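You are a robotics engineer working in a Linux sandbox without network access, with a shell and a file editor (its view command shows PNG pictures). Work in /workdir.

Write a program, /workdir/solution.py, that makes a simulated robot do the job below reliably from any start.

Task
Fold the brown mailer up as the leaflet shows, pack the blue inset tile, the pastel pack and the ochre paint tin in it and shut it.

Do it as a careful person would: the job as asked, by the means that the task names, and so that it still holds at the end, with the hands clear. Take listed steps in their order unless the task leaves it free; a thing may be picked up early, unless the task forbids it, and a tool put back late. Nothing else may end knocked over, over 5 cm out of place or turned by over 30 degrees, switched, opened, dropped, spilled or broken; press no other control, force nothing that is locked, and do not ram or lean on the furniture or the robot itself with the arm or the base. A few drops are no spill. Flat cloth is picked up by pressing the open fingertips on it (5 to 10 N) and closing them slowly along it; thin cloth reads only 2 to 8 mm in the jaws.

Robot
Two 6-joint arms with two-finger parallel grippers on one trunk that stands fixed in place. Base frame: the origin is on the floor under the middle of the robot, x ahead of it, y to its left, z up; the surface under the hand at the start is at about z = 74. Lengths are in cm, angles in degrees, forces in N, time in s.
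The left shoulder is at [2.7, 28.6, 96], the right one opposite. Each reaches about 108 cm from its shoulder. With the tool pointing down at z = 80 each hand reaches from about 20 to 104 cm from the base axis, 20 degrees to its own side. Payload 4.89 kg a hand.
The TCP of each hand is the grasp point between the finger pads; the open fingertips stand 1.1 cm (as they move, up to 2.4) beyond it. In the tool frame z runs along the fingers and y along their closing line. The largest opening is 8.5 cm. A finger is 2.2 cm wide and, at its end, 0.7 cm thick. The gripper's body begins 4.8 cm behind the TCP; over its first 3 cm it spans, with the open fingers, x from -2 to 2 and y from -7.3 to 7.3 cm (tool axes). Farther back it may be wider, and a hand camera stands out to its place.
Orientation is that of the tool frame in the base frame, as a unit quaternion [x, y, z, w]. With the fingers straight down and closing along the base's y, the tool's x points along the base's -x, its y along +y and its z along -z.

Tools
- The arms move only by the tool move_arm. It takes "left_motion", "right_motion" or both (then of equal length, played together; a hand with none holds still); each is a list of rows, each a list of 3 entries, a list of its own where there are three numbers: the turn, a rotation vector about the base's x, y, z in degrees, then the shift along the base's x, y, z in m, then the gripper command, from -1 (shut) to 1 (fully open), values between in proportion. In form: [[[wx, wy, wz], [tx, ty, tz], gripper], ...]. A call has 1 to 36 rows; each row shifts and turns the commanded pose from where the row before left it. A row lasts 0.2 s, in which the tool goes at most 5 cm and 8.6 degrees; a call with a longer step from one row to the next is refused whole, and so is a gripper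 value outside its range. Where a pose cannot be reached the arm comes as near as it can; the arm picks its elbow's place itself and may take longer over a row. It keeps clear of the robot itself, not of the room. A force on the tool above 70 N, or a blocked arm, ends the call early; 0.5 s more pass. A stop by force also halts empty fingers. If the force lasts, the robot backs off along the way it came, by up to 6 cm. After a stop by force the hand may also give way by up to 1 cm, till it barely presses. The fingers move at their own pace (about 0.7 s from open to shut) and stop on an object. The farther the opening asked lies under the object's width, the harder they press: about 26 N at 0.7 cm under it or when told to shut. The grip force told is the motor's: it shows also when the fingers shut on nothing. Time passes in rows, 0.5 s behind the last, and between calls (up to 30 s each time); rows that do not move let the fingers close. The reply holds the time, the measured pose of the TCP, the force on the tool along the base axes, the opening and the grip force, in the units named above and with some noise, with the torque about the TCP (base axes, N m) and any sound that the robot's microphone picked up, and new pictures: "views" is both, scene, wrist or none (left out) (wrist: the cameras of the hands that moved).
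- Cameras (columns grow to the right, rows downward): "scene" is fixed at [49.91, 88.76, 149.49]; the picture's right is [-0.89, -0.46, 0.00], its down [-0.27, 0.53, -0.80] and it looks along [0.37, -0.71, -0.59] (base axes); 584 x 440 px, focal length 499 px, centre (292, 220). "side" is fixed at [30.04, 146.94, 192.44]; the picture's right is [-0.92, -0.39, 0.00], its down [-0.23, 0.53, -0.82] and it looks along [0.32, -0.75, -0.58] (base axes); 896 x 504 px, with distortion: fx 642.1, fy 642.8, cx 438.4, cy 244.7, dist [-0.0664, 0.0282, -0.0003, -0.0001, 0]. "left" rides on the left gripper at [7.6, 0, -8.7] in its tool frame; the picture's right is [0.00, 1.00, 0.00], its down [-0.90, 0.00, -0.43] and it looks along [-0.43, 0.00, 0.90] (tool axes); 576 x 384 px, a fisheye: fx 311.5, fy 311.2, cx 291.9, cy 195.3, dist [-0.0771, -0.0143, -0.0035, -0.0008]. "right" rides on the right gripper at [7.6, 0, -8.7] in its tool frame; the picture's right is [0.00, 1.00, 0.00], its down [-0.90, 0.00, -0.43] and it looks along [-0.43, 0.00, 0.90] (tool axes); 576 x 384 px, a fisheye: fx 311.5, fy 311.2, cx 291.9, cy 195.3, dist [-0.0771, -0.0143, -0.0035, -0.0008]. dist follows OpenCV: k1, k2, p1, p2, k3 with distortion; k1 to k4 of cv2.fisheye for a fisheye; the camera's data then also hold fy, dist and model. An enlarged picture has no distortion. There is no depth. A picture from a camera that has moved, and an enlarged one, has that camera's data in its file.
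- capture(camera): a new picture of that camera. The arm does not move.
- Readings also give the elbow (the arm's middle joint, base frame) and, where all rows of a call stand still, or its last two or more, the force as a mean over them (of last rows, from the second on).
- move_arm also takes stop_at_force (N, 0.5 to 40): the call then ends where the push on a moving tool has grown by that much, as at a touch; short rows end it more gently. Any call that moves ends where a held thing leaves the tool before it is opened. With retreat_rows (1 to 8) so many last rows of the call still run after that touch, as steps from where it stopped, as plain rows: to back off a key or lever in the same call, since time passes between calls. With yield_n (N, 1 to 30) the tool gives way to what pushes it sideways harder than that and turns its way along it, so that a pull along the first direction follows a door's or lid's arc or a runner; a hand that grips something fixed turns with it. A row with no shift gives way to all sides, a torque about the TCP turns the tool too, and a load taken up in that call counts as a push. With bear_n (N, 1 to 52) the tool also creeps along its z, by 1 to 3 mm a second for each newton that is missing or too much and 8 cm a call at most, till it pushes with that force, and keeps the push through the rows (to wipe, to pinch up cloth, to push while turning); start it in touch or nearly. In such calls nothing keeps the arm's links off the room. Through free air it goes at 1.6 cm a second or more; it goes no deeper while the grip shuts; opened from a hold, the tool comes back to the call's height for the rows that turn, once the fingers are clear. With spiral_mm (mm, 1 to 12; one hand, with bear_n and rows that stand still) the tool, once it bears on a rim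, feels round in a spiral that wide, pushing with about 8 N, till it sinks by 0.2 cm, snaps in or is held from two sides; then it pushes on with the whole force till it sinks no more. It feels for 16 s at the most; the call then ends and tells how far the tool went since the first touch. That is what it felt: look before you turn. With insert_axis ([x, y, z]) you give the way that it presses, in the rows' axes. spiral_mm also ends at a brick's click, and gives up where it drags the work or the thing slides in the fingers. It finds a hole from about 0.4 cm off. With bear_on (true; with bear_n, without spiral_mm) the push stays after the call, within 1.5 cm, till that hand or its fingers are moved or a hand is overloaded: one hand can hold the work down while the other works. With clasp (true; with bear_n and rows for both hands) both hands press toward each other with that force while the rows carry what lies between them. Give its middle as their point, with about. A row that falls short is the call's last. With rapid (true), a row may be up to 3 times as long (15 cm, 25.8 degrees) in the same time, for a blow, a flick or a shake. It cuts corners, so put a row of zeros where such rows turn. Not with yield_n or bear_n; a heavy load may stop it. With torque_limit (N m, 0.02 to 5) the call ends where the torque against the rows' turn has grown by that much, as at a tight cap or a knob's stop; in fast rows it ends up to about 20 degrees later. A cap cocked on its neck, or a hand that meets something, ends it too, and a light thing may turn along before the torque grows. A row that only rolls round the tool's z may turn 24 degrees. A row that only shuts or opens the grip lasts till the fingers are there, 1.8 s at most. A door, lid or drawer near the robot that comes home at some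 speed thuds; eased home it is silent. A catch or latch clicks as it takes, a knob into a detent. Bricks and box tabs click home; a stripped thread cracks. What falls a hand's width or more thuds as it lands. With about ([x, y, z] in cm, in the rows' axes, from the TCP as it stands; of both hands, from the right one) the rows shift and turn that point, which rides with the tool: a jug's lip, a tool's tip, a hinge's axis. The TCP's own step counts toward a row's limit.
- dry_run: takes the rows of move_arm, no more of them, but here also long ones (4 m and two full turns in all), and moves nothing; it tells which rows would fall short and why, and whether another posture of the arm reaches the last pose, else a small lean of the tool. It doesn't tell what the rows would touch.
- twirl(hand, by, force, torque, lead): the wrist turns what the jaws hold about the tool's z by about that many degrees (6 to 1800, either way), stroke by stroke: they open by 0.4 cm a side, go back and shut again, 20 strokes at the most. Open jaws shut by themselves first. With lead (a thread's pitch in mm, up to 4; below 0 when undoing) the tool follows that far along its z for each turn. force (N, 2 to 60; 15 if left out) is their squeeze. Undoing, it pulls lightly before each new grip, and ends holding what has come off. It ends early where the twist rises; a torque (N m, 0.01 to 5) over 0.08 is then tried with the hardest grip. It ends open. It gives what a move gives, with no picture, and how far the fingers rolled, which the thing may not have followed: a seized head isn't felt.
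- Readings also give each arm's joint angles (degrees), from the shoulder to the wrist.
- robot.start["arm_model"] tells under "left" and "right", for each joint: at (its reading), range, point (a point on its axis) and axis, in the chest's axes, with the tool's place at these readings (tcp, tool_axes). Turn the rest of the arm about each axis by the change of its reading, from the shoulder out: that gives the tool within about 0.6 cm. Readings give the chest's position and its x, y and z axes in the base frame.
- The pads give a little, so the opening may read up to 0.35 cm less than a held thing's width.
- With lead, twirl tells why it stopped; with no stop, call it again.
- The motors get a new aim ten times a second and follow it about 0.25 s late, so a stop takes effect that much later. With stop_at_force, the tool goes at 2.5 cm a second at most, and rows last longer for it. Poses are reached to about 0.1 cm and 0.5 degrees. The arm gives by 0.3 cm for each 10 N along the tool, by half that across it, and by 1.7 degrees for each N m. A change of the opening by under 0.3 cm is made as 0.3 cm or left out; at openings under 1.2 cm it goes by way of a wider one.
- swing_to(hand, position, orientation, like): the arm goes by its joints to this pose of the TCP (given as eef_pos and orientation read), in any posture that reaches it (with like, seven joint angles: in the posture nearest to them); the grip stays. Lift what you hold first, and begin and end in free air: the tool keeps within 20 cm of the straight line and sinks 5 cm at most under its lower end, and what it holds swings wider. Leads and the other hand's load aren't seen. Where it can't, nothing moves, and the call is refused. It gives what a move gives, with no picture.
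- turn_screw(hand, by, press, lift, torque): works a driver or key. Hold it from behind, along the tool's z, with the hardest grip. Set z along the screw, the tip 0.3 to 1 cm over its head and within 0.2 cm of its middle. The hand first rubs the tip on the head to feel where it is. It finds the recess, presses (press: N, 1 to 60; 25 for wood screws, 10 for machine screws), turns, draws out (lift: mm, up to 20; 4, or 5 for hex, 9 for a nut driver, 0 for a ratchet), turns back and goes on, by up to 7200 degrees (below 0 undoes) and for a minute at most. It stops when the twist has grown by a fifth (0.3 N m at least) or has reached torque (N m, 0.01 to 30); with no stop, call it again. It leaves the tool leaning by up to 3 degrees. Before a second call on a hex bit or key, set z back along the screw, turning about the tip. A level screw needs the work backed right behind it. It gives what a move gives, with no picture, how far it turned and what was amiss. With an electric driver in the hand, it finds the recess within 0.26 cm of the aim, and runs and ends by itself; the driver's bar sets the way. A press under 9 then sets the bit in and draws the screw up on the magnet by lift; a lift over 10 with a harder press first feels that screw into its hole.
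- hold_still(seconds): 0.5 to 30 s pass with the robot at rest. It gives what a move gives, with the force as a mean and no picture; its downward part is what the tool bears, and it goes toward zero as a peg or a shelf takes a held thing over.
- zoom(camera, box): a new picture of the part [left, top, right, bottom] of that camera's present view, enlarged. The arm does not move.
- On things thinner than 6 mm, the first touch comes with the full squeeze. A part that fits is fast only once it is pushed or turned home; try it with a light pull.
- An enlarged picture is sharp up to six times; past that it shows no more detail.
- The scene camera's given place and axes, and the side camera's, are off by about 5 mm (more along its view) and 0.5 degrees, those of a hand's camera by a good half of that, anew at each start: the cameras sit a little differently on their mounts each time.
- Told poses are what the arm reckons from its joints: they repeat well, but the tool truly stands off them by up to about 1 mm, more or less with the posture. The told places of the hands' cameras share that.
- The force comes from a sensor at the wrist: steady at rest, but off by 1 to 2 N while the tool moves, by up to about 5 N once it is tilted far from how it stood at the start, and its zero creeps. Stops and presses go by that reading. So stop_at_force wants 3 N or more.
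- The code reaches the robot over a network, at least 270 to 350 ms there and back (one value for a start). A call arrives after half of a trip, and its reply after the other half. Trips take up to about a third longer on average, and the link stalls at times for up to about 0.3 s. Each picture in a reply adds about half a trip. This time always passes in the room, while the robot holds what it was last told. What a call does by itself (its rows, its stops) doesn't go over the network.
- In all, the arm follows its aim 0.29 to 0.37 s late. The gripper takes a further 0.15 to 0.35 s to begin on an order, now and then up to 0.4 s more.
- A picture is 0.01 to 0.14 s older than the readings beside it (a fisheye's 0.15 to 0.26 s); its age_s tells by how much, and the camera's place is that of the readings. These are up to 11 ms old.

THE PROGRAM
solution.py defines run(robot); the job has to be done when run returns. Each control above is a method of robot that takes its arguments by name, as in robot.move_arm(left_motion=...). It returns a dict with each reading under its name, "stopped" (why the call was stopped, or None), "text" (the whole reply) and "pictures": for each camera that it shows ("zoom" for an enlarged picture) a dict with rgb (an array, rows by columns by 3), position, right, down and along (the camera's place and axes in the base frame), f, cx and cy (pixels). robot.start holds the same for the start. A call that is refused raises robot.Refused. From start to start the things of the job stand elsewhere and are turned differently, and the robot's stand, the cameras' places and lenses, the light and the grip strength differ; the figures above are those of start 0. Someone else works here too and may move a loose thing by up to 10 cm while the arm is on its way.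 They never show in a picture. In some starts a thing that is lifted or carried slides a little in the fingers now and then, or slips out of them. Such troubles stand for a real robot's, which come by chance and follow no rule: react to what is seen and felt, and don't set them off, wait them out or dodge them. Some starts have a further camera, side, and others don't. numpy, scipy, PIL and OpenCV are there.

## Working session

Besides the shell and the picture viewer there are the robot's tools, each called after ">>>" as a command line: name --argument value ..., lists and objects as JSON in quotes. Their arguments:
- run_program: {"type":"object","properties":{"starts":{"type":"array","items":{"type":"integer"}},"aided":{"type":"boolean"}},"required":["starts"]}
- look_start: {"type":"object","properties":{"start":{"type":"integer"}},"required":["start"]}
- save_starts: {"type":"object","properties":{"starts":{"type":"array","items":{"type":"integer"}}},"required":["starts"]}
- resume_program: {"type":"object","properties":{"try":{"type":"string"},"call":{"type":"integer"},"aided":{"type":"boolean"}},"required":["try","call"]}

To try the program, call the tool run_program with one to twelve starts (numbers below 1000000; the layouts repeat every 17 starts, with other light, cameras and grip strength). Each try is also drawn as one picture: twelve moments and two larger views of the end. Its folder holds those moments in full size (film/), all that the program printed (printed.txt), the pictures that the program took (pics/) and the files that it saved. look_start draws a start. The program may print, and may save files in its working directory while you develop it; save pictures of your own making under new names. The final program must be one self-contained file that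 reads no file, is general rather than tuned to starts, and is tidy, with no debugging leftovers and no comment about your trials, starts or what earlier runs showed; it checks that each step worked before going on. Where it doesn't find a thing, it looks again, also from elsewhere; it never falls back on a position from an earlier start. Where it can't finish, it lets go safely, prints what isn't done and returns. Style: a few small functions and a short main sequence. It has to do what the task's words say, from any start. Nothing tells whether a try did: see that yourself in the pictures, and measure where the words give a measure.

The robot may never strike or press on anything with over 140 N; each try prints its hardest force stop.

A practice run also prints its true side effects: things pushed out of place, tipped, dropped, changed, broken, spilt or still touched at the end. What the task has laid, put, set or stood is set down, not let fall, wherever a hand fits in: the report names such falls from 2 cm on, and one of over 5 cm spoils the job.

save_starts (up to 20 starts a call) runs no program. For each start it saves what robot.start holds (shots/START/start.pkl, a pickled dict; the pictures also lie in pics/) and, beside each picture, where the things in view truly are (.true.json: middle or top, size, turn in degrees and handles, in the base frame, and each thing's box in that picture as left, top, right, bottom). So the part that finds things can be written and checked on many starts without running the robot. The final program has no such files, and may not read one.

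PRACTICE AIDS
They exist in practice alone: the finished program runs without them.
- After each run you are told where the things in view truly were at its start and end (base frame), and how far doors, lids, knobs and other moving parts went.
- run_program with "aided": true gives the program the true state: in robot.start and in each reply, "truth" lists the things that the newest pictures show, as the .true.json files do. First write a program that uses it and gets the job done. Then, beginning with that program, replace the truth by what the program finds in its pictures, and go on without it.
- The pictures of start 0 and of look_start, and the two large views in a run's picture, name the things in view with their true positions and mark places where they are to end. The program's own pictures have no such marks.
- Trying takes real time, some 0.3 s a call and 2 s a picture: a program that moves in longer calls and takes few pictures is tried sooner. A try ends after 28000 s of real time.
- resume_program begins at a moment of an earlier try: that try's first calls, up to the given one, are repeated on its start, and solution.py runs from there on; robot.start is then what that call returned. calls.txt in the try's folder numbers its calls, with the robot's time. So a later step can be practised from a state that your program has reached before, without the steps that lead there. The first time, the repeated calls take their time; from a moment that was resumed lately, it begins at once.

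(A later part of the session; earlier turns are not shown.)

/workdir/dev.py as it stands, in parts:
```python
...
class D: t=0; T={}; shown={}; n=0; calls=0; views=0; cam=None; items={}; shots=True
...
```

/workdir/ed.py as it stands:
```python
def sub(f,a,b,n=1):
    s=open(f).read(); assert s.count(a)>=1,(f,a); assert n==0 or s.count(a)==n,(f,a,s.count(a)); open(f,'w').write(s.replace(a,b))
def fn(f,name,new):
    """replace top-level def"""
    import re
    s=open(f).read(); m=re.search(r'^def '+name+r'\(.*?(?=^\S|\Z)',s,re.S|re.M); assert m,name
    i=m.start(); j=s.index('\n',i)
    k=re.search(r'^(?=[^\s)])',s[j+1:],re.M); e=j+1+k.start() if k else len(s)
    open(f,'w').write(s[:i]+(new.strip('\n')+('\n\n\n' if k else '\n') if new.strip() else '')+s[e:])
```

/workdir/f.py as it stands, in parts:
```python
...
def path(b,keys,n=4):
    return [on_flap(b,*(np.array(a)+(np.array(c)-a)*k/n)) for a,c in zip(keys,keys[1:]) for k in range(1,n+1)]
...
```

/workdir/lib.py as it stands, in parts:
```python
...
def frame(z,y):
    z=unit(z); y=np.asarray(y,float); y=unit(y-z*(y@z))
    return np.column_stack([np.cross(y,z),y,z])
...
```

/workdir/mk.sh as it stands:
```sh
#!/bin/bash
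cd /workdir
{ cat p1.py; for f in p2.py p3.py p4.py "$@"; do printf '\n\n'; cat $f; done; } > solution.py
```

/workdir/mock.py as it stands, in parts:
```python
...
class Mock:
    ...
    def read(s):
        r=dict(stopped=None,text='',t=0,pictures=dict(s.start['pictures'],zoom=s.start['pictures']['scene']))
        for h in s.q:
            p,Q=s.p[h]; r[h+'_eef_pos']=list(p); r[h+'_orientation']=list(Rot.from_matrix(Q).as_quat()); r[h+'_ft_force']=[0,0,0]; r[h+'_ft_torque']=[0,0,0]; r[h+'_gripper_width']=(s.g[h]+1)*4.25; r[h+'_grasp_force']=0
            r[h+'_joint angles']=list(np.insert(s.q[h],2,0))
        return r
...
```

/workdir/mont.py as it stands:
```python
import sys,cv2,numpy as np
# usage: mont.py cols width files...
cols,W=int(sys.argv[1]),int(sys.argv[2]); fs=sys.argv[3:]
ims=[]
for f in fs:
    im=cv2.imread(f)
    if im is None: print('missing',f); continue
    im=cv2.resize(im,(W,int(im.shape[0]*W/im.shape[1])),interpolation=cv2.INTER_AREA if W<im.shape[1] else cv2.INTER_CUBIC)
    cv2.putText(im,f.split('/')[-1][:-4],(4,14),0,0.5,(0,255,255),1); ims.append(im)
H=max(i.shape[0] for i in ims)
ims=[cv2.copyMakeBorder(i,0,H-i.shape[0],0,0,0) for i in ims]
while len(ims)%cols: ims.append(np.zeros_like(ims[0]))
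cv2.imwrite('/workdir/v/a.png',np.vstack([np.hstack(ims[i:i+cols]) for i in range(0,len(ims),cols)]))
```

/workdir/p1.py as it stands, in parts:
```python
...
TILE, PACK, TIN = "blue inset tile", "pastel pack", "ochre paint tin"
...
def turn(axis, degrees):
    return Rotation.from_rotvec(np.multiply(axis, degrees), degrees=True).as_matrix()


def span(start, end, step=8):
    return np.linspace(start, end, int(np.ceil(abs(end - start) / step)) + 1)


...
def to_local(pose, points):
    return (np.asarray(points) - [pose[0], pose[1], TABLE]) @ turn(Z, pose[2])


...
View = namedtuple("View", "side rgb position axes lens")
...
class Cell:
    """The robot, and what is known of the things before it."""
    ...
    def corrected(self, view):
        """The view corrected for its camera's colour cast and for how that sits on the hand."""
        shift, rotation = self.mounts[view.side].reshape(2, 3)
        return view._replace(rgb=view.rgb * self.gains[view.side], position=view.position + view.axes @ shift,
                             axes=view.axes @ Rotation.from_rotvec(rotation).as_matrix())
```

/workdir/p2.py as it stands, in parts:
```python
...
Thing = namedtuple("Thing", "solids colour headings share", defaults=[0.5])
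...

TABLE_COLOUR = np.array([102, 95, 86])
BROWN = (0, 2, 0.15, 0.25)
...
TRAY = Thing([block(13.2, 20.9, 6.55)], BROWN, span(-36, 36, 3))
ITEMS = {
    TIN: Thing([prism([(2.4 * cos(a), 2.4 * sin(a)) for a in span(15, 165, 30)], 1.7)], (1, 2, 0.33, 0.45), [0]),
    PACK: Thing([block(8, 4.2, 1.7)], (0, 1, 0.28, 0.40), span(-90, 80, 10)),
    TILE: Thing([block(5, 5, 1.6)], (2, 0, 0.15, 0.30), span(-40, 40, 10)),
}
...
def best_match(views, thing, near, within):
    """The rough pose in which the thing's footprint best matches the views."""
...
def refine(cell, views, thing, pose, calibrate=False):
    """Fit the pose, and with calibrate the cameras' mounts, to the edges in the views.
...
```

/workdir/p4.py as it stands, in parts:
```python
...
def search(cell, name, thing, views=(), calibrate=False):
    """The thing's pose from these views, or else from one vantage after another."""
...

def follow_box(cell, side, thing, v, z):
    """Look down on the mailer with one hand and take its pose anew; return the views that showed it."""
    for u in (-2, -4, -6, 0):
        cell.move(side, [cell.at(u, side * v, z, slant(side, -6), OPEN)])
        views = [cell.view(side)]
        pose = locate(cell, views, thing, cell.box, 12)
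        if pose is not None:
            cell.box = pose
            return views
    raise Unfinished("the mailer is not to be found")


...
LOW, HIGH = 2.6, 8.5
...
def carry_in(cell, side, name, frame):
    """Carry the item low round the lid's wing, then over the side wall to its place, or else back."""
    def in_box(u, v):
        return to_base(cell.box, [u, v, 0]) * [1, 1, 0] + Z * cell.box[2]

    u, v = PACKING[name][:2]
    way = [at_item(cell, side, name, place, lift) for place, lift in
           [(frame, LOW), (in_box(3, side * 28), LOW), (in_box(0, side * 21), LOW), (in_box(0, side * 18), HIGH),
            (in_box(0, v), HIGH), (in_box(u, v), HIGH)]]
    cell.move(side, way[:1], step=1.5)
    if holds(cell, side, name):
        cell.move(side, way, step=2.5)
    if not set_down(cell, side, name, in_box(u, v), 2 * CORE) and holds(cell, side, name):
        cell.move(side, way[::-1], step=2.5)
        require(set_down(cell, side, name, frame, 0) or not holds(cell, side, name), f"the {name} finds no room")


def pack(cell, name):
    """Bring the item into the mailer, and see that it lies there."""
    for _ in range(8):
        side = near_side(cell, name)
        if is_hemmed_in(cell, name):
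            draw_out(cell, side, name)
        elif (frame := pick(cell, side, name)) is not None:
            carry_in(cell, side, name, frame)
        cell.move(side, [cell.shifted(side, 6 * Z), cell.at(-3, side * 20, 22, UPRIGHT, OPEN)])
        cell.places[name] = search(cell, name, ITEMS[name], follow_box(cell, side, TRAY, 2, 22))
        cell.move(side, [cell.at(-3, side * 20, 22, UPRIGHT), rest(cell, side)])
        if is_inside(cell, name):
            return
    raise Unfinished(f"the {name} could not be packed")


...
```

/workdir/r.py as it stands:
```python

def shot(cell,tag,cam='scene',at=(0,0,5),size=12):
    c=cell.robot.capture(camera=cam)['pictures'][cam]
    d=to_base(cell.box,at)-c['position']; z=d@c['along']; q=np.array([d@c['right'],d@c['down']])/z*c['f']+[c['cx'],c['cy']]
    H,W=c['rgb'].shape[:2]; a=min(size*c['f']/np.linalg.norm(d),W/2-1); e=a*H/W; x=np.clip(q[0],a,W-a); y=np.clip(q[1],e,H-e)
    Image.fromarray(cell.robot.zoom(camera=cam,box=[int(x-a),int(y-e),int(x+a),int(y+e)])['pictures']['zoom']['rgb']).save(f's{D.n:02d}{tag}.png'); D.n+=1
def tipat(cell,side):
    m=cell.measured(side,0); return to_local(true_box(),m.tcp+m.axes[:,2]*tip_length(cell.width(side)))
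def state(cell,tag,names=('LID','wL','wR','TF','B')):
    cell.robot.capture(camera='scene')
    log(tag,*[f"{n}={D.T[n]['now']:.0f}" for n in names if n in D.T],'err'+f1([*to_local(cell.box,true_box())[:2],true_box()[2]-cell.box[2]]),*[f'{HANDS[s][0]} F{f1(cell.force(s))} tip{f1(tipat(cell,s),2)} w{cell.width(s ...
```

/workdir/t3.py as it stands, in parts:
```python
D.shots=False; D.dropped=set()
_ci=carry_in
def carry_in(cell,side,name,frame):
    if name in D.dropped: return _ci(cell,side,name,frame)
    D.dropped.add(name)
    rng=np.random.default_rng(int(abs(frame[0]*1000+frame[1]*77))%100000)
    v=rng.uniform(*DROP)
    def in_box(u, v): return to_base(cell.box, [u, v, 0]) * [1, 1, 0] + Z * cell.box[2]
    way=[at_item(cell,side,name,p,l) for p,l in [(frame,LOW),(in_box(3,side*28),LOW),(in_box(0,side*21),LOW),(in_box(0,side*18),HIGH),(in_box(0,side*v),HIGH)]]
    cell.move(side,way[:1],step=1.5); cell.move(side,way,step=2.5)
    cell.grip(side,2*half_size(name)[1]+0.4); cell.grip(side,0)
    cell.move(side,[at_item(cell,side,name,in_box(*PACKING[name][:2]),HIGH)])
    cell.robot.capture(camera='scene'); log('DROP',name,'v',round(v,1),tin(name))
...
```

>>> run_program --starts '[3,10,6,13]' --aided true

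```text
start 3: the program ran to its end; ended at 943 s after 382 calls; force stops 0; side effects: none; picture: runs/061_start3/film.png
truly, at the start (base frame, cm): brown mailer middle [73.8, -5.6, 74.1], turned -78.0 degrees; blue inset tile middle [75.7, 36.7, 74.8], turned -108.0 degrees; brown mailer inside top [74.2, -5.5, 74.3], turned -78.0 degrees; pastel pack middle [67.6, -34.1, 74.8], turned -1.0 degrees; ochre paint tin middle [88.7, -35.0, 74.8], turned -98.0 degrees; brown mailer left inner wall middle [69.4, 14.3, 74.1], turned to 0.0 degrees (shut 90.0, open 0.0); brown mailer left wall top middle [70.1, 11.0, 74.1], turned to 0.0 degrees (shut 90.0, open 0.0); brown mailer left front ear middle [61.8, 4.9, 74.1], turned to -0.0 degrees (shut 90.0, open 0.0); brown mailer left outer wall middle [70.9, 7.6, 74.1], turned to 0.0 degrees (shut 90.0, open 0.0); brown mailer right inner wall middle [78.2, -25.6, 74.1], turned to 0.0 degrees (shut 90.0, open 0.0); brown mailer right front ear middle [67.4, -20.2, 74.1], turned to -0.0 degrees (shut 90.0, open 0.0); brown mailer right wall top middle [77.5, -22.2, 74.1], turned to 0.0 degrees (shut 90.0, open 0.0); brown mailer left back ear middle [80.2, 9.0, 74.1], turned to 0.0 degrees (shut 90.0, open 0.0); brown mailer right outer wall middle [76.7, -18.8, 74.1], turned to 0.0 degrees (shut 90.0, open 0.0); brown mailer front wall middle [64.5, -7.7, 74.1], turned to 0.0 degrees (shut 90.0, open 0.0); brown mailer right back ear middle [85.8, -16.2, 74.1], turned to 0.0 degrees (shut 90.0, open 0.0)
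truly, at the end (base frame, cm): brown mailer middle [67.7, -4.5, 74.1], turned -88.0 degrees; blue inset tile middle [65.0, -1.5, 75.1], turned -88.0 degrees; brown mailer inside top [68.1, -4.4, 74.3], turned -88.0 degrees; pastel pack middle [68.2, -7.9, 75.1], turned 2.0 degrees; ochre paint tin middle [70.7, -1.5, 75.1], turned -126.0 degrees; brown mailer right wall top middle [68.0, -14.5, 80.4], turned to 90.9 degrees (shut 90.0, open 0.0); brown mailer left wall top middle [67.3, 5.6, 80.5], turned to 86.2 degrees (shut 90.0, open 0.0); brown mailer right outer wall middle [68.0, -14.8, 77.3], turned to 89.6 degrees (shut 90.0, open 0.0); brown mailer right front ear middle [64.4, -14.6, 77.2], turned to 89.6 degrees (shut 90.0, open 0.0); brown mailer left outer wall middle [67.3, 5.9, 77.3], turned to 89.6 degrees (shut 90.0, open 0.0); brown mailer right inner wall middle [68.0, -14.1, 77.3], turned to 88.4 degrees (shut 90.0, open 0.0); brown mailer left front ear middle [63.8, 5.4, 77.2], turned to 89.6 degrees (shut 90.0, open 0.0); brown mailer right lid wing middle [68.0, -13.4, 77.9], turned to 95.2 degrees (shut 90.0, open 0.0); brown mailer right back ear middle [71.5, -14.3, 77.1], turned to 89.6 degrees (shut 90.0, open 0.0); brown mailer left inner wall middle [67.3, 5.2, 77.4], turned to 93.1 degrees (shut 90.0, open 0.0); brown mailer left lid wing middle [67.4, 4.6, 77.9], turned to 92.9 degrees (shut 90.0, open 0.0)
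truly, parts that move: brown mailer left inner wall turns from 90 (shut) to 0 (open) degrees: 0 at the start, 0 to 109.3 on the way, 93.1 at the end; brown mailer left wall top turns from 90 (shut) to 0 (open) degrees: 0 at the start, -0.1 to 99.3 on the way, 86.2 at the end; brown mailer left front ear turns from 90 (shut) to 0 (open) degrees: -0 at the start, -7.5 to 157 on the way, 89.6 at the end; brown mailer left outer wall turns from 90 (shut) to 0 (open) degrees: 0 at the start, 0 to 90.4 on the way, 89.6 at the end; brown mailer right inner wall turns from 90 (shut) to 0 (open) degrees: 0 at the start, 0 to 109.2 on the way, 88.4 at the end; brown mailer right front ear turns from 90 (shut) to 0 (open) degrees: -0 at the start, -7.5 to 158.5 on the way, 89.6 at the end; brown mailer right wall top turns from 90 (shut) to 0 (open) degrees: 0 at the start, -0.2 to 99.3 on the way, 90.9 at the end; brown mailer left back ear turns from 90 (shut) to 0 (open) degrees: 0 at the start, -26.9 to 149.6 on the way, 89.6 at the end

start 10: the program ran to its end; ended at 516 s after 229 calls; force stops 0; side effects: order tile was dropped, not set down; blue inset tile was let fall 6 cm into its place; picture: runs/061_start10/film.png
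truly, at the start (base frame, cm): brown mailer middle [69.8, -6.6, 74.1], turned -85.0 degrees; blue inset tile middle [67.7, 30.1, 74.8], turned -88.0 degrees; brown mailer inside top [70.2, -6.6, 74.3], turned -85.0 degrees; pastel pack middle [71.6, -40.9, 74.8], turned -16.0 degrees; ochre paint tin middle [91.8, -38.0, 74.8], turned -88.0 degrees; brown mailer left inner wall middle [67.9, 13.7, 74.1], turned to 0.0 degrees (shut 90.0, open 0.0); brown mailer left front ear middle [59.2, 5.3, 74.1], turned to -0.0 degrees (shut 90.0, open 0.0); brown mailer left wall top middle [68.2, 10.3, 74.1], turned to 0.0 degrees (shut 90.0, open 0.0); brown mailer left outer wall middle [68.5, 6.8, 74.1], turned to 0.0 degrees (shut 90.0, open 0.0); brown mailer right inner wall middle [71.6, -27.0, 74.1], turned to 0.0 degrees (shut 90.0, open 0.0); brown mailer left back ear middle [78.0, 7.0, 74.1], turned to 0.0 degrees (shut 90.0, open 0.0); brown mailer right wall top middle [71.3, -23.6, 74.1], turned to 0.0 degrees (shut 90.0, open 0.0); brown mailer right front ear middle [61.5, -20.3, 74.1], turned to -0.0 degrees (shut 90.0, open 0.0); brown mailer front wall middle [60.3, -7.5, 74.1], turned to 0.0 degrees (shut 90.0, open 0.0); brown mailer right outer wall middle [71.0, -20.1, 74.1], turned to 0.0 degrees (shut 90.0, open 0.0); brown mailer right back ear middle [80.3, -18.6, 74.1], turned to 0.0 degrees (shut 90.0, open 0.0)
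truly, at the end (base frame, cm): brown mailer middle [67.4, -4.3, 74.1], turned -90.0 degrees; blue inset tile middle [67.3, 7.9, 76.5], turned -90.0 degrees; brown mailer inside top [67.8, -4.3, 74.3], turned -90.0 degrees; pastel pack middle [71.6, -40.9, 74.8], turned -16.0 degrees; ochre paint tin middle [70.5, -1.3, 75.1], turned -111.0 degrees; brown mailer right lid wing middle [74.1, -15.8, 86.8], turned to -12.1 degrees (shut 90.0, open 0.0); brown mailer tuck flap middle [73.6, -4.3, 95.7], turned to -0.0 degrees (shut 90.0, open 0.0)
truly, parts that move: brown mailer left inner wall turns from 90 (shut) to 0 (open) degrees: 0 at the start, 0 to 109 on the way, 92.4 at the end; brown mailer left front ear turns from 90 (shut) to 0 (open) degrees: -0 at the start, -7.7 to 159 on the way, 89.6 at the end; brown mailer left wall top turns from 90 (shut) to 0 (open) degrees: 0 at the start, -0.1 to 99.5 on the way, 86.9 at the end; brown mailer left outer wall turns from 90 (shut) to 0 (open) degrees: 0 at the start, 0 to 90.4 on the way, 89.6 at the end; brown mailer right inner wall turns from 90 (shut) to 0 (open) degrees: 0 at the start, 0 to 109.9 on the way, 89.4 at the end; brown mailer left back ear turns from 90 (shut) to 0 (open) degrees: 0 at the start, -29.7 to 148.8 on the way, 89.6 at the end; brown mailer right wall top turns from 90 (shut) to 0 (open) degrees: 0 at the start, -0.2 to 99.4 on the way, 90 at the end; brown mailer right front ear turns from 90 (shut) to 0 (open) degrees: -0 at the start, -7.7 to 158.8 on the way, 89.6 at the end
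Stopped, because the blue inset tile is not to be found. Not done: pack the items, shut the mailer.

start 6: the program ran to its end; ended at 1074 s after 432 calls; force stops 0; side effects: none; picture: runs/061_start6/film.png
truly, at the start (base frame, cm): brown mailer middle [73.9, -6.4, 74.1], turned -73.0 degrees; blue inset tile middle [79.6, 33.5, 74.8], turned -57.0 degrees; brown mailer inside top [74.2, -6.3, 74.3], turned -73.0 degrees; pastel pack middle [73.5, -34.8, 74.8], turned -33.0 degrees; ochre paint tin middle [95.6, -20.9, 74.8], turned -108.0 degrees; brown mailer left inner wall middle [68.1, 13.1, 74.1], turned to 0.0 degrees (shut 90.0, open 0.0); brown mailer left wall top middle [69.0, 9.8, 74.1], turned to 0.0 degrees (shut 90.0, open 0.0); brown mailer left outer wall middle [70.0, 6.5, 74.1], turned to 0.0 degrees (shut 90.0, open 0.0); brown mailer left front ear middle [61.2, 3.2, 74.1], turned to -0.0 degrees (shut 90.0, open 0.0); brown mailer left back ear middle [79.2, 8.6, 74.1], turned to 0.0 degrees (shut 90.0, open 0.0); brown mailer right front ear middle [68.5, -21.4, 74.1], turned to -0.0 degrees (shut 90.0, open 0.0); brown mailer left lid wing middle [88.9, 10.1, 74.1], turned to 0.0 degrees (shut 90.0, open 0.0); brown mailer front wall middle [64.7, -9.2, 74.1], turned to 0.0 degrees (shut 90.0, open 0.0); brown mailer back wall middle [83.0, -3.7, 74.1], turned to -0.0 degrees (shut 90.0, open 0.0); brown mailer right wall top middle [78.7, -22.7, 74.1], turned to 0.0 degrees (shut 90.0, open 0.0); brown mailer right inner wall middle [79.7, -26.0, 74.1], turned to 0.0 degrees (shut 90.0, open 0.0)
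truly, at the end (base frame, cm): brown mailer middle [67.8, -3.6, 74.1], turned -88.0 degrees; blue inset tile middle [65.1, -0.8, 75.1], turned -88.0 degrees; pastel pack middle [68.3, -7.0, 75.1], turned 2.0 degrees; ochre paint tin middle [70.6, -0.5, 75.1], turned -121.0 degrees; brown mailer right wall top middle [68.1, -13.6, 80.4], turned to 91.3 degrees (shut 90.0, open 0.0); brown mailer left wall top middle [67.4, 6.5, 80.5], turned to 87.5 degrees (shut 90.0, open 0.0); brown mailer right outer wall middle [68.2, -13.9, 77.3], turned to 89.6 degrees (shut 90.0, open 0.0); brown mailer right front ear middle [64.6, -13.7, 77.2], turned to 89.6 degrees (shut 90.0, open 0.0); brown mailer left outer wall middle [67.4, 6.8, 77.3], turned to 89.6 degrees (shut 90.0, open 0.0); brown mailer right inner wall middle [68.1, -13.2, 77.3], turned to 88.0 degrees (shut 90.0, open 0.0); brown mailer right lid wing middle [68.1, -12.6, 77.9], turned to 93.8 degrees (shut 90.0, open 0.0); brown mailer right back ear middle [71.6, -13.4, 77.1], turned to 89.6 degrees (shut 90.0, open 0.0); brown mailer left inner wall middle [67.4, 6.1, 77.4], turned to 91.9 degrees (shut 90.0, open 0.0); brown mailer left lid wing middle [67.4, 5.5, 77.9], turned to 93.8 degrees (shut 90.0, open 0.0); brown mailer left back ear middle [70.8, 6.6, 77.1], turned to 89.6 degrees (shut 90.0, open 0.0); brown mailer lid middle [67.8, -3.6, 80.2], turned to 91.1 degrees (shut 90.0, open 0.0)
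truly, parts that move: brown mailer left inner wall turns from 90 (shut) to 0 (open) degrees: 0 at the start, 0 to 109 on the way, 91.9 at the end; brown mailer left wall top turns from 90 (shut) to 0 (open) degrees: 0 at the start, -0.2 to 99.5 on the way, 87.5 at the end; brown mailer left outer wall turns from 90 (shut) to 0 (open) degrees: 0 at the start, 0 to 90.4 on the way, 89.6 at the end; brown mailer left front ear turns from 90 (shut) to 0 (open) degrees: -0 at the start, -8.2 to 159.1 on the way, 89.6 at the end; brown mailer left back ear turns from 90 (shut) to 0 (open) degrees: 0 at the start, -25.9 to 147.8 on the way, 89.6 at the end; brown mailer right front ear turns from 90 (shut) to 0 (open) degrees: -0 at the start, -8.2 to 157.6 on the way, 89.6 at the end; brown mailer left lid wing turns from 90 (shut) to 0 (open) degrees: 0 at the start, -29.3 to 158.1 on the way, 93.8 at the end; brown mailer front wall turns from 90 (shut) to 0 (open) degrees: 0 at the start, 0 to 138.8 on the way, 89.4 at the end

start 13: the program ran to its end; ended at 926 s after 383 calls; force stops 0; side effects: none; picture: runs/061_start13/film.png
truly, at the start (base frame, cm): brown mailer middle [71.9, -5.0, 74.1], turned -67.0 degrees; blue inset tile middle [75.2, 29.1, 74.8], turned -71.0 degrees; brown mailer inside top [72.2, -4.8, 74.3], turned -67.0 degrees; pastel pack middle [74.9, -43.3, 74.8], turned 18.0 degrees; ochre paint tin middle [86.3, -39.0, 74.8], turned -103.0 degrees; brown mailer left inner wall middle [63.9, 13.8, 74.1], turned to 0.0 degrees (shut 90.0, open 0.0); brown mailer right front ear middle [68.2, -20.5, 74.1], turned to -0.0 degrees (shut 90.0, open 0.0); brown mailer left wall top middle [65.3, 10.7, 74.1], turned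 to 0.0 degrees (shut 90.0, open 0.0); brown mailer left outer wall middle [66.6, 7.5, 74.1], turned to 0.0 degrees (shut 90.0, open 0.0); brown mailer left front ear middle [58.2, 3.2, 74.1], turned to -0.0 degrees (shut 90.0, open 0.0); brown mailer left back ear middle [75.5, 10.5, 74.1], turned to 0.0 degrees (shut 90.0, open 0.0); brown mailer front wall middle [63.1, -8.7, 74.1], turned to 0.0 degrees (shut 90.0, open 0.0); brown mailer right inner wall middle [79.8, -23.8, 74.1], turned to 0.0 degrees (shut 90.0, open 0.0); brown mailer right wall top middle [78.5, -20.6, 74.1], turned to 0.0 degrees (shut 90.0, open 0.0); brown mailer right outer wall middle [77.1, -17.4, 74.1], turned to 0.0 degrees (shut 90.0, open 0.0); brown mailer left lid wing middle [84.9, 13.1, 74.1], turned to 0.0 degrees (shut 90.0, open 0.0)
truly, at the end (base frame, cm): brown mailer middle [67.2, -4.7, 74.1], turned -89.0 degrees; blue inset tile middle [64.6, -1.6, 75.1], turned -90.0 degrees; brown mailer inside top [67.6, -4.7, 74.3], turned -89.0 degrees; pastel pack middle [67.7, -8.1, 75.1], turned 1.0 degrees; ochre paint tin middle [70.2, -1.5, 75.1], turned -129.0 degrees; brown mailer right wall top middle [67.3, -14.7, 80.5], turned to 90.3 degrees (shut 90.0, open 0.0); brown mailer left wall top middle [67.1, 5.3, 80.5], turned to 90.0 degrees (shut 90.0, open 0.0); brown mailer right outer wall middle [67.3, -15.0, 77.3], turned to 89.6 degrees (shut 90.0, open 0.0); brown mailer right front ear middle [63.7, -14.7, 77.2], turned to 89.6 degrees (shut 90.0, open 0.0); brown mailer left outer wall middle [67.1, 5.7, 77.3], turned to 89.6 degrees (shut 90.0, open 0.0); brown mailer left front ear middle [63.5, 5.3, 77.2], turned to 89.6 degrees (shut 90.0, open 0.0);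 brown mailer right inner wall middle [67.3, -14.3, 77.3], turned to 89.0 degrees (shut 90.0, open 0.0); brown mailer right lid wing middle [67.3, -13.7, 77.9], turned to 93.0 degrees (shut 90.0, open 0.0); brown mailer left inner wall middle [67.1, 5.0, 77.3], turned to 89.3 degrees (shut 90.0, open 0.0); brown mailer left lid wing middle [67.1, 4.4, 77.9], turned to 92.9 degrees (shut 90.0, open 0.0); brown mailer right back ear middle [70.8, -14.6, 77.1], turned to 89.6 degrees (shut 90.0, open 0.0)
truly, parts that move: brown mailer left inner wall turns from 90 (shut) to 0 (open) degrees: 0 at the start, 0 to 109.9 on the way, 89.3 at the end; brown mailer right front ear turns from 90 (shut) to 0 (open) degrees: -0 at the start, -5.7 to 159.1 on the way, 89.6 at the end; brown mailer left wall top turns from 90 (shut) to 0 (open) degrees: 0 at the start, -0.2 to 99.3 on the way, 90 at the end; brown mailer left outer wall turns from 90 (shut) to 0 (open) degrees: 0 at the start, 0 to 90.4 on the way, 89.6 at the end; brown mailer left front ear turns from 90 (shut) to 0 (open) degrees: -0 at the start, -5.7 to 158.2 on the way, 89.6 at the end; brown mailer left back ear turns from 90 (shut) to 0 (open) degrees: 0 at the start, -28.6 to 150.2 on the way, 89.6 at the end; brown mailer front wall turns from 90 (shut) to 0 (open) degrees: 0 at the start, 0 to 137.6 on the way, 89.2 at the end; brown mailer right inner wall turns from 90 (shut) to 0 (open) degrees: 0 at the start, 0 to 109.3 on the way, 89 at the end
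```

```bash
cd /workdir; for d in runs/061_*; do echo == $d; sed -n '/DROP/,$p' $d/log.txt | grep -v 'turn_wing\|squeeze\|^ *w[LR]\|TF^\|hold_side\|as much as' | cut -c1-170 | head -48; done
```

```text
== runs/061_start10
DROP ochre paint tin v 13.8 [-0.1 -13.2 0.8] tilt0 yaw-95.0
165 follow_boxR  err[0.1 -0.1 0.6] tin[67.3 -17.4]e[-24.6 20.4]
166 draw ochre paint tin thinks [0 -13.3] true [-0.1 -13.2 0.8] tilt0 yaw-95.0
   -> [-0.2 -25.7 0.8] tilt0 yaw-95.0 box [67.4 -4.2 0]
175 follow_boxR  err[0.1 -0 0.7] tin[67.2 -29.9]e[-0 -12.5]
189 set_downR  err[0.1 -0 0.7] tinin[3.1 2.9 1.1]e[0 -0.1]
192 follow_boxR  err[0.1 -0 0.5]
193 pack  err[0.1 -0 0.5]
DROP blue inset tile v 12.1 [-0.1 12.2 2.5] tilt90 yaw-90.0
210 follow_boxL  err[-0 -0.1 0.5] tile[67.3 7.9]e[-0.4 -22.3]
FAIL pack the blue inset tile is not to be found
225 pack  err[-0 -0.1 0.5]
box [67.4 -4.2 -0.5] mounts [0.01 -0.09 -0.48 -0.29 -0.22 0.18] [0.23 0.06 -0.4 0.08 -0.16 0.08] t 516.2
== runs/061_start13
DROP ochre paint tin v 15.9 [-0.3 -15.9 0.8] tilt0 yaw-114.0
194 follow_boxR  err[-0.1 -0.1 0] tin[67.1 -20.2]e[-19.3 18.8]
195 draw ochre paint tin thinks [-0.4 -16] true [-0.3 -15.9 0.8] tilt0 yaw-114.0
   -> [-0.2 -25.6 0.8] tilt0 yaw-114.0 box [67.1 -4.3 1]
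204 follow_boxR  err[-0.1 -0 0] tin[67.3 -29.9]e[0.2 -9.6]
218 set_downR  err[-0.1 -0 0] tinin[3.1 3.1 1.1]e[-0.1 0.1]
221 follow_boxR  err[-0 -0 0]
222 pack  err[-0 -0 0]
DROP blue inset tile v 13.1 [3.6 13.1 0.8] tilt0 yaw-92.0
241 follow_boxL  err[0 -0 0.4] tile[70.6 8.7]e[-8.9 -25.9]
242 draw blue inset tile thinks [3.5 13.1] true [3.6 13.1 0.8] tilt0 yaw-92.0
   -> [3.8 25.8 0.8] tilt0 yaw-92.0 box [67.2 -4.5 1]
251 follow_boxL  err[-0 -0.1 0.4] tile[70.5 21.4]e[-0 12.7]
265 set_downL  err[-0 -0.1 0.4] tilein[-2.5 3.1 1.1]e[0 0]
268 follow_boxL  err[-0 -0.1 0.4]
269 pack  err[-0 -0.1 0.4]
DROP pastel pack v 13.7 [-0.2 -13.6 0.8] tilt0 yaw1.0
286 follow_boxR  err[-0.1 0 0.4] pack[67.2 -18.1]e[-7.8 25.1]
287 draw pastel pack thinks [-0.1 -14.7] true [-0.2 -13.6 0.8] tilt0 yaw1.0
   -> [-0.2 -24.7 0.8] tilt0 yaw1.0 box [67.2 -4.5 1]
296 follow_boxR  err[-0.1 0 0.4] pack[67.4 -29.2]e[0.1 -9.9]
310 set_downR  err[-0.1 0 0.4] packin[0.4 -3.5 1.1]e[-0 -0.1]
313 follow_boxR  err[-0.1 0 0.3]
314 pack  err[-0.1 0 0.3]
357 pin_rim  tL=90 err[-0.1 -0.1 0.3]
366 crease_flap  LID=-8 TF=67 err[-0.1 -0.1 0.3]
370 lower_lid  B=91 LID=42 err[-0.1 -0.1 0.3]
379 tuck_flap  LID=91 TF=89 err[-0.1 -0.2 0.3]
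382 is_shut  err[-0.1 -0.2 0.3]
box [67.3 -4.5 0.7] mounts [0.23 -0.18 -0.36 0.27 -0.36 0.16] [-0.07 0.02 0.22 0.3 0.06 0.11] t 926.3
== runs/061_start3
DROP ochre paint tin v 15.4 [-0.5 -16.1 0.8] tilt0 yaw-115.0
195 follow_boxR  err[-0.2 -0 0.2] tin[67.7 -20.3]e[-18 20.9]
196 draw ochre paint tin thinks [-0.5 -16.2] true [-0.5 -16.1 0.8] tilt0 yaw-115.0
   -> [-0.6 -25.7 0.8] tilt0 yaw-115.0 box [67.6 -4.2 2]
205 follow_boxR  err[-0.2 -0 0.2] tin[67.9 -29.9]e[0.1 -9.5]
219 set_downR  err[-0.2 -0 0.2] tinin[3.2 2.9 1.1]e[-0.1 -0.1]
222 follow_boxR  err[-0.2 -0.1 0.2]
223 pack  err[-0.2 -0.1 0.2]
    !234 heard: thud
DROP blue inset tile v 14.8 [0.3 14.9 0.8] tilt0 yaw-86.0
240 follow_boxL  err[-0.1 -0.2 0.1] tile[67.4 10.7]e[-8.3 -26.2]
241 draw blue inset tile thinks [0.1 15.1] true [0.3 14.9 0.8] tilt0 yaw-86.0
   -> [0.3 25.5 0.8] tilt0 yaw-86.0 box [67.6 -4.2 2]
250 follow_boxL  err[-0 -0.1 0.2] tile[67 21.3]e[-0.3 10.2]
264 set_downL  err[-0 -0.1 0.2] tilein[-2.6 3.1 1.1]e[-0 -0.1]
267 follow_boxL  err[-0 -0.2 0.2]
268 pack  err[-0 -0.2 0.2]
DROP pastel pack v 12.3 [-0.7 -15.6 0.8] tilt180 yaw1.0
285 follow_boxR  err[-0.2 -0.1 0.1] pack[67.4 -19.8]e[-0.6 24.6]
286 draw pastel pack thinks [-0.7 -15.6] true [-0.7 -15.6 0.8] tilt180 yaw1.0
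   -> [-0.8 -25.8 0.8] tilt180 yaw1.0 box [67.6 -4.2 2]
295 follow_boxR  err[-0.2 -0.1 0.2] pack[67.7 -30]e[0.1 -10.2]
309 set_downR  err[-0.2 -0.1 0.2] packin[0.4 -3.5 1.1]e[-0.2 -0.2]
312 follow_boxR  err[-0.2 -0.1 0.2]
313 pack  err[-0.2 -0.1 0.2]
356 pin_rim  err[-0.2 -0.1 0.2]
365 crease_flap  B=91 LID=-9 TF=68 err[-0.2 -0.3 0.2] tinin[3.1 2.8 1.1]e[-0.4 -0.4] tilein[-2.6 3 1.1]e[-0.2 -0.4]
369 lower_lid  LID=42 err[-0.2 -0.3 0.2]
378 tuck_flap  LID=91 TF=89 err[-0.1 -0.4 0.2]
381 is_shut  tR=91 err[-0.1 -0.4 0.2]
box [67.8 -4.1 1.8] mounts [0.09 0.19 -0.12 -0.07 -0.15 -0.35] [0.16 0.1 0.39 -0.03 -0.26 -0.18] t 942.5
== runs/061_start6
DROP ochre paint tin v 14.8 [0.4 -14.4 0.8] tilt0 yaw-112.0
203 follow_boxR  err[-0.3 0 -0.2] tin[68.7 -18.8]e[-17 22.5]
204 draw ochre paint tin thinks [0.4 -14.7] true [0.4 -14.4 0.8] tilt0 yaw-112.0
   -> [0.5 -25.5 0.8] tilt0 yaw-112.0 box [67.8 -4.4 2]
213 follow_boxR  err[-0.3 0.1 -0.3] tin[69.2 -29.9]e[0.2 -10.8]
227 set_downR  err[-0.3 0.1 -0.3] tinin[3 3 1.1]e[-0.4 0]
230 follow_boxR  err[-0.3 0.1 -0.2]
231 pack  err[-0.3 0.1 -0.2]
    !242 heard: thud
DROP blue inset tile v 14.2 [-0 14.1 0.8] tilt0 yaw-84.0
248 follow_boxL  err[-0.2 -0.1 -0.2] tile[67.3 9.7]e[-12.3 -23.9]
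249 draw blue inset tile thinks [0 14] true [-0 14.1 0.8] tilt0 yaw-84.0
   -> [-0.1 25.9 0.8] tilt0 yaw-84.0 box [67.8 -4.4 2]
258 follow_boxL  err[-0.1 -0.1 -0.2] tile[66.8 21.5]e[-0.6 11.9]
272 set_downL  err[-0.1 -0.1 -0.2] tilein[-2.5 2.9 1.1]e[-0 -0.2]
275 follow_boxL  err[-0.2 -0.1 -0.2]
276 pack  err[-0.2 -0.1 -0.2]
DROP pastel pack v 12.6 [-0.1 -12.1 2.3] tilt64 yaw2.0
293 follow_boxR  err[-0.3 -0 -0.2] pack[68.1 -16.5]e[-6.4 29.4]
297 draw pastel pack thinks [-0.3 -11.8] true [-0.1 -12.1 2.3] tilt64 yaw2.0
   -> [-0.1 -12.5 2.2] tilt54 yaw2.0 box [67.8 -3.7 2]
306 follow_boxR  err[-0.3 0.1 -0.2] tinin[3 2.9 1.1]e[-0.5 0.6] pack[68.1 -16.2]e[-0.1 0] tilein[-2.5 2.8 1.1]e[-0.3 0.6]
310 draw pastel pack thinks [-0.3 -12.2] true [-0.1 -12.5 2.2] tilt54 yaw2.0
   -> [-0.1 -12.6 2.1] tilt47 yaw2.0 box [67.8 -3.4 2]
319 follow_boxR  err[-0.3 0.1 -0.2] tinin[3 3 1.1]e[-0.5 1] tilein[-2.5 2.9 1.1]e[-0.3 1]
323 draw pastel pack thinks [-0.3 -12.5] true [-0.1 -12.6 2.1] tilt47 yaw2.0
   -> [-0.1 -12.8 0.8] tilt0 yaw2.0 box [67.8 -3.2 2]
332 follow_boxR  err[-0.2 0.1 -0.2] pack[68.1 -16]e[-0.1 -0.1]
336 draw pastel pack thinks [-0.3 -12.7] true [-0.1 -12.8 0.8] tilt0 yaw2.0
   -> [-0.1 -25.7 0.8] tilt0 yaw2.0 box [67.8 -3.2 2]
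345 follow_boxR  err[-0.3 0.1 -0.1] pack[68.6 -28.9]e[0.4 -12.8]
359 set_downR  err[-0.3 0.1 -0.1] packin[0.4 -3.5 1.1]e[-0.3 0]
362 follow_boxR  err[-0.3 0.1 -0.2]
363 pack  err[-0.3 0.1 -0.2]
406 pin_rim  err[-0.4 -0.1 -0.2]
415 crease_flap  B=91 LID=-9 TF=68 err[-0.4 -0.2 -0.2]
419 lower_lid  LID=42 err[-0.4 -0.2 -0.2]
428 tuck_flap  LID=91 TF=88 err[-0.3 -0.2 -0.2] packin[0.4 -3.5 1.1]e[-0.4 -0.3]
431 is_shut  err[-0.3 -0.3 -0.2]
box [68.1 -3.3 2.2] mounts [0.24 -0.09 -0.39 0.03 -0.19 -0.13] [0.04 -0.15 0.18 0.03 -0.21 -0.06] t 1074.0
```

```bash
cd /workdir && ls runs/061_start10/pics | tail -30 | tr '\n' ' '; ls runs/061_start10/*.pkl | tail -12 | tr '\n' ' '; python3 mont.py 4 420 $(ls runs/061_start10/pics/*.png | tail -12)
```

```text
230_right.json 230_right.png 233_left.json 233_left.png 236_left.json 236_left.png 246_scene.json 246_scene.png 249_left.json 249_left.png 251_left.json 251_left.png 252_right.json 252_right.png 254_left.json 254_left.png 255_right.json 255_right.png 257_left.json 257_left.png 258_right.json 258_right.png 260_left.json 260_left.png 261_right.json 261_right.png 263_left.json 263_left.png 264_right.json 264_right.png runs/061_start10/view197.pkl runs/061_start10/view210.pkl runs/061_start10/view212.pkl runs/061_start10/view213.pkl runs/061_start10/view215.pkl runs/061_start10/view216.pkl runs/061_start10/view218.pkl runs/061_start10/view219.pkl runs/061_start10/view221.pkl runs/061_start10/view222.pkl runs/061_start10/view224.pkl runs/061_start10/view225.pkl 
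```

View /workdir/v/a.png

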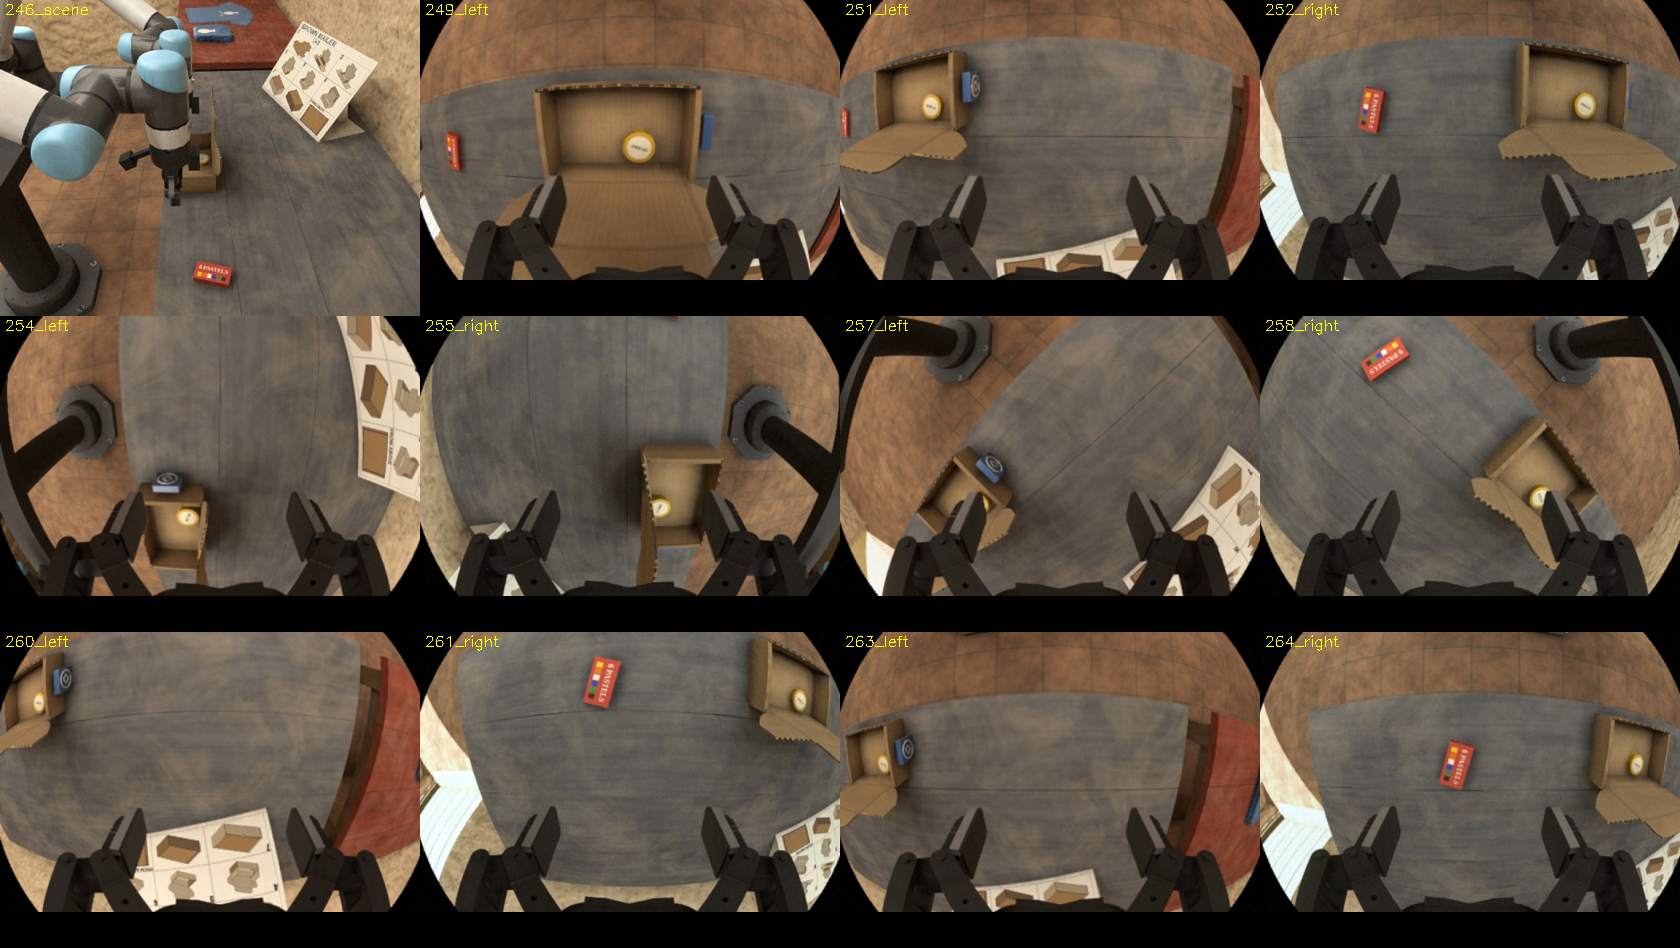

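```bash
cd /workdir && python3 - <<'E'
from ed import *
sub('p2.py','''TABLE_COLOUR = np.array''','''def on_edge(thing):
    """The thing as it looks when it stands on its edge."""
    solid = thing.solids[0] @ turn(X, 90).T
    return thing._replace(solids=[solid - solid.mean(axis=0) * Y - solid.min(axis=0) * Z], headings=span(-90, 80, 10))


TABLE_COLOUR = np.array''')
sub('p4.py','''def follow_box(cell, side, thing, v, z):''','''def find_again(cell, name, views):
    """Take the item's pose anew; if it has fallen, it may stand on its edge."""
    try:
        cell.places[name] = search(cell, name, ITEMS[name], views)
    except Unfinished:
        cell.places[name] = search(cell, name, on_edge(ITEMS[name]), views)


def follow_box(cell, side, thing, v, z):''')
sub('p4.py','''        cell.places[name] = search(cell, name, ITEMS[name], follow_box(cell, side, TRAY, 2, 22))
''','''        find_again(cell, name, follow_box(cell, side, TRAY, 2, 22))
''')
sub('p4.py','''(in_box(0, v), HIGH), (in_box(u, v), HIGH)]]''','''(in_box(0, v), HIGH), (in_box(u, v), LOW + 1)]]''')
E
cat > edge_test.py <<'E'
import pickle,glob,sys
exec(open('p1.py').read()+'\n'+open('p2.py').read())
class C: corrected=Cell.corrected
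def load(f):
    cam,p,T,box,mounts,gains=pickle.load(open(f,'rb')); c=C(); c.mounts=mounts; c.gains=gains
    v=View(1 if cam=='left' else -1,p['rgb'].astype(np.float32),np.array(p['position']),np.column_stack([p[n] for n in('right','down','along')]),p)
    return c,v,T,box
d,name=sys.argv[1],{'tile':TILE,'tin':TIN,'pack':PACK}[sys.argv[2]]
for g in sys.argv[3:]:
    L=[load(f'{d}/view{int(n):03d}.pkl') for n in g.split(',')]; c=L[0][0]; views=[l[1] for l in L]; box=L[0][3]
    for th in (ITEMS[name],on_edge(ITEMS[name])):
        pose,score=best_match([c.corrected(v) for v in views],th,(75,0),60); p2,share=refine(c,views,th,pose)
        print(g,np.round(to_local(box,pose)[:2],1),round(score,2),np.round(to_local(box,p2)[:2],1),round(p2[2]),round(share,2),end=' | ')
    print()
E
python3 edge_test.py runs/061_start10 tile 210 212,213 215,216 218,219 221,222 224,225; ls runs/061_start6/*.pkl | tr '\n' ' ' | sed 's#runs/061_start6/view##g;s#.pkl##g'; echo;  python3 edge_test.py runs/061_start6 pack 293 295,296
```

```text
210 [ 1.  11.8] 0.23 [ 1.  11.6] -1 0.36 | 210 [-0.2 11.8] 0.49 [-0.3 12. ] 2 0.36 | 
212,213 [ 0.1 13. ] 0.45 [-0.1 12.5] 0 0.28 | 212,213 [-0.3 12.2] 0.36 [-0.3 12.2] 0 0.53 | 
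215,216 [-0.7 10.9] 0.04 [-1.  11.5] 0 0.38 | 215,216 [-0.3 13.8] 0.06 [-0.2 12.1] 0 0.45 | 
218,219 [-0.3 11. ] 0.17 [-0.2 11.7] 0 0.34 | 218,219 [-0.3 12.6] 0.32 [-0.3 12.2] 1 0.57 | 
221,222 [-0.3 11. ] 0.29 [-0.4 11. ] -2 0.43 | 221,222 [-0.3 12.6] 0.46 [-0.3 12.3] 0 0.59 | 
224,225 [ 0.5 11. ] 0.29 [ 0.4 10.8] 0 0.41 | 224,225 [-0.7 12.5] 0.54 [-0.3 12.2] 1 0.49 | 
002 003 005 006 008 009 011 013 023 025 040 041 048 049 056 057 120 188 190 203 209 213 216 218 230 233 235 248 254 258 261 263 275 278 280 293 295 296 302 306 308 309 315 319 321 322 328 332 334 335 341 345 348 350 362 431 
293 [  0.3 -13.3] 0.18 [  0.4 -13.1] -22 0.16 | 293 [ -0.4 -12.1] 0.38 [ -0.4 -11.8] 3 0.44 | 
295,296 [ -0.1 -12. ] 0.66 [ -0.3 -11.8] 2 0.56 | 295,296 [ -0.5 -12.4] 0.74 [ -0.3 -12.7] 9 0.53 | 
```

```bash
cd /workdir && python3 - <<'E'
from ed import *
fn('p2.py','on_edge','''def on_edge(thing):
    """The thing as it looks when it stands on its edge."""
    solid = thing.solids[0] @ turn(X, 90).T
    return Thing([solid - solid.mean(axis=0) * Y - solid.min(axis=0) * Z], thing.colour, span(-90, 80, 10), 0.4)
''')
E
sed -i 's/^DROP=.*/DROP=(4,9.5)/' t3.py; sed -i 's/^D.shots=False; D.dropped=set()/D.shots=False; D.dropped=None/' t3.py
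python3 - <<'E'
import sys; sys.path.insert(0,'/workdir')
from ed import *
sub('/workdir/t3.py','''    if name in D.dropped:''','''    if D.dropped is None: D.dropped=set(ITEMS)-{[TIN,TILE,PACK][int(abs(frame[0])*100)%3]} if ONE else set()
    if name in D.dropped:''')
E
echo "ONE=True" >> t3.py; ./mk.sh dev.py r.py t3.py; grep -n -B2 -A6 "def on_edge" solution.py
```

```text
201-
202-
203:def on_edge(thing):
204-    """The thing as it looks when it stands on its edge."""
205-    solid = thing.solids[0] @ turn(X, 90).T
206-    return Thing([solid - solid.mean(axis=0) * Y - solid.min(axis=0) * Z], thing.colour, span(-90, 80, 10), 0.4)
207-
208-
209-TABLE_COLOUR = np.array([102, 95, 86])
```

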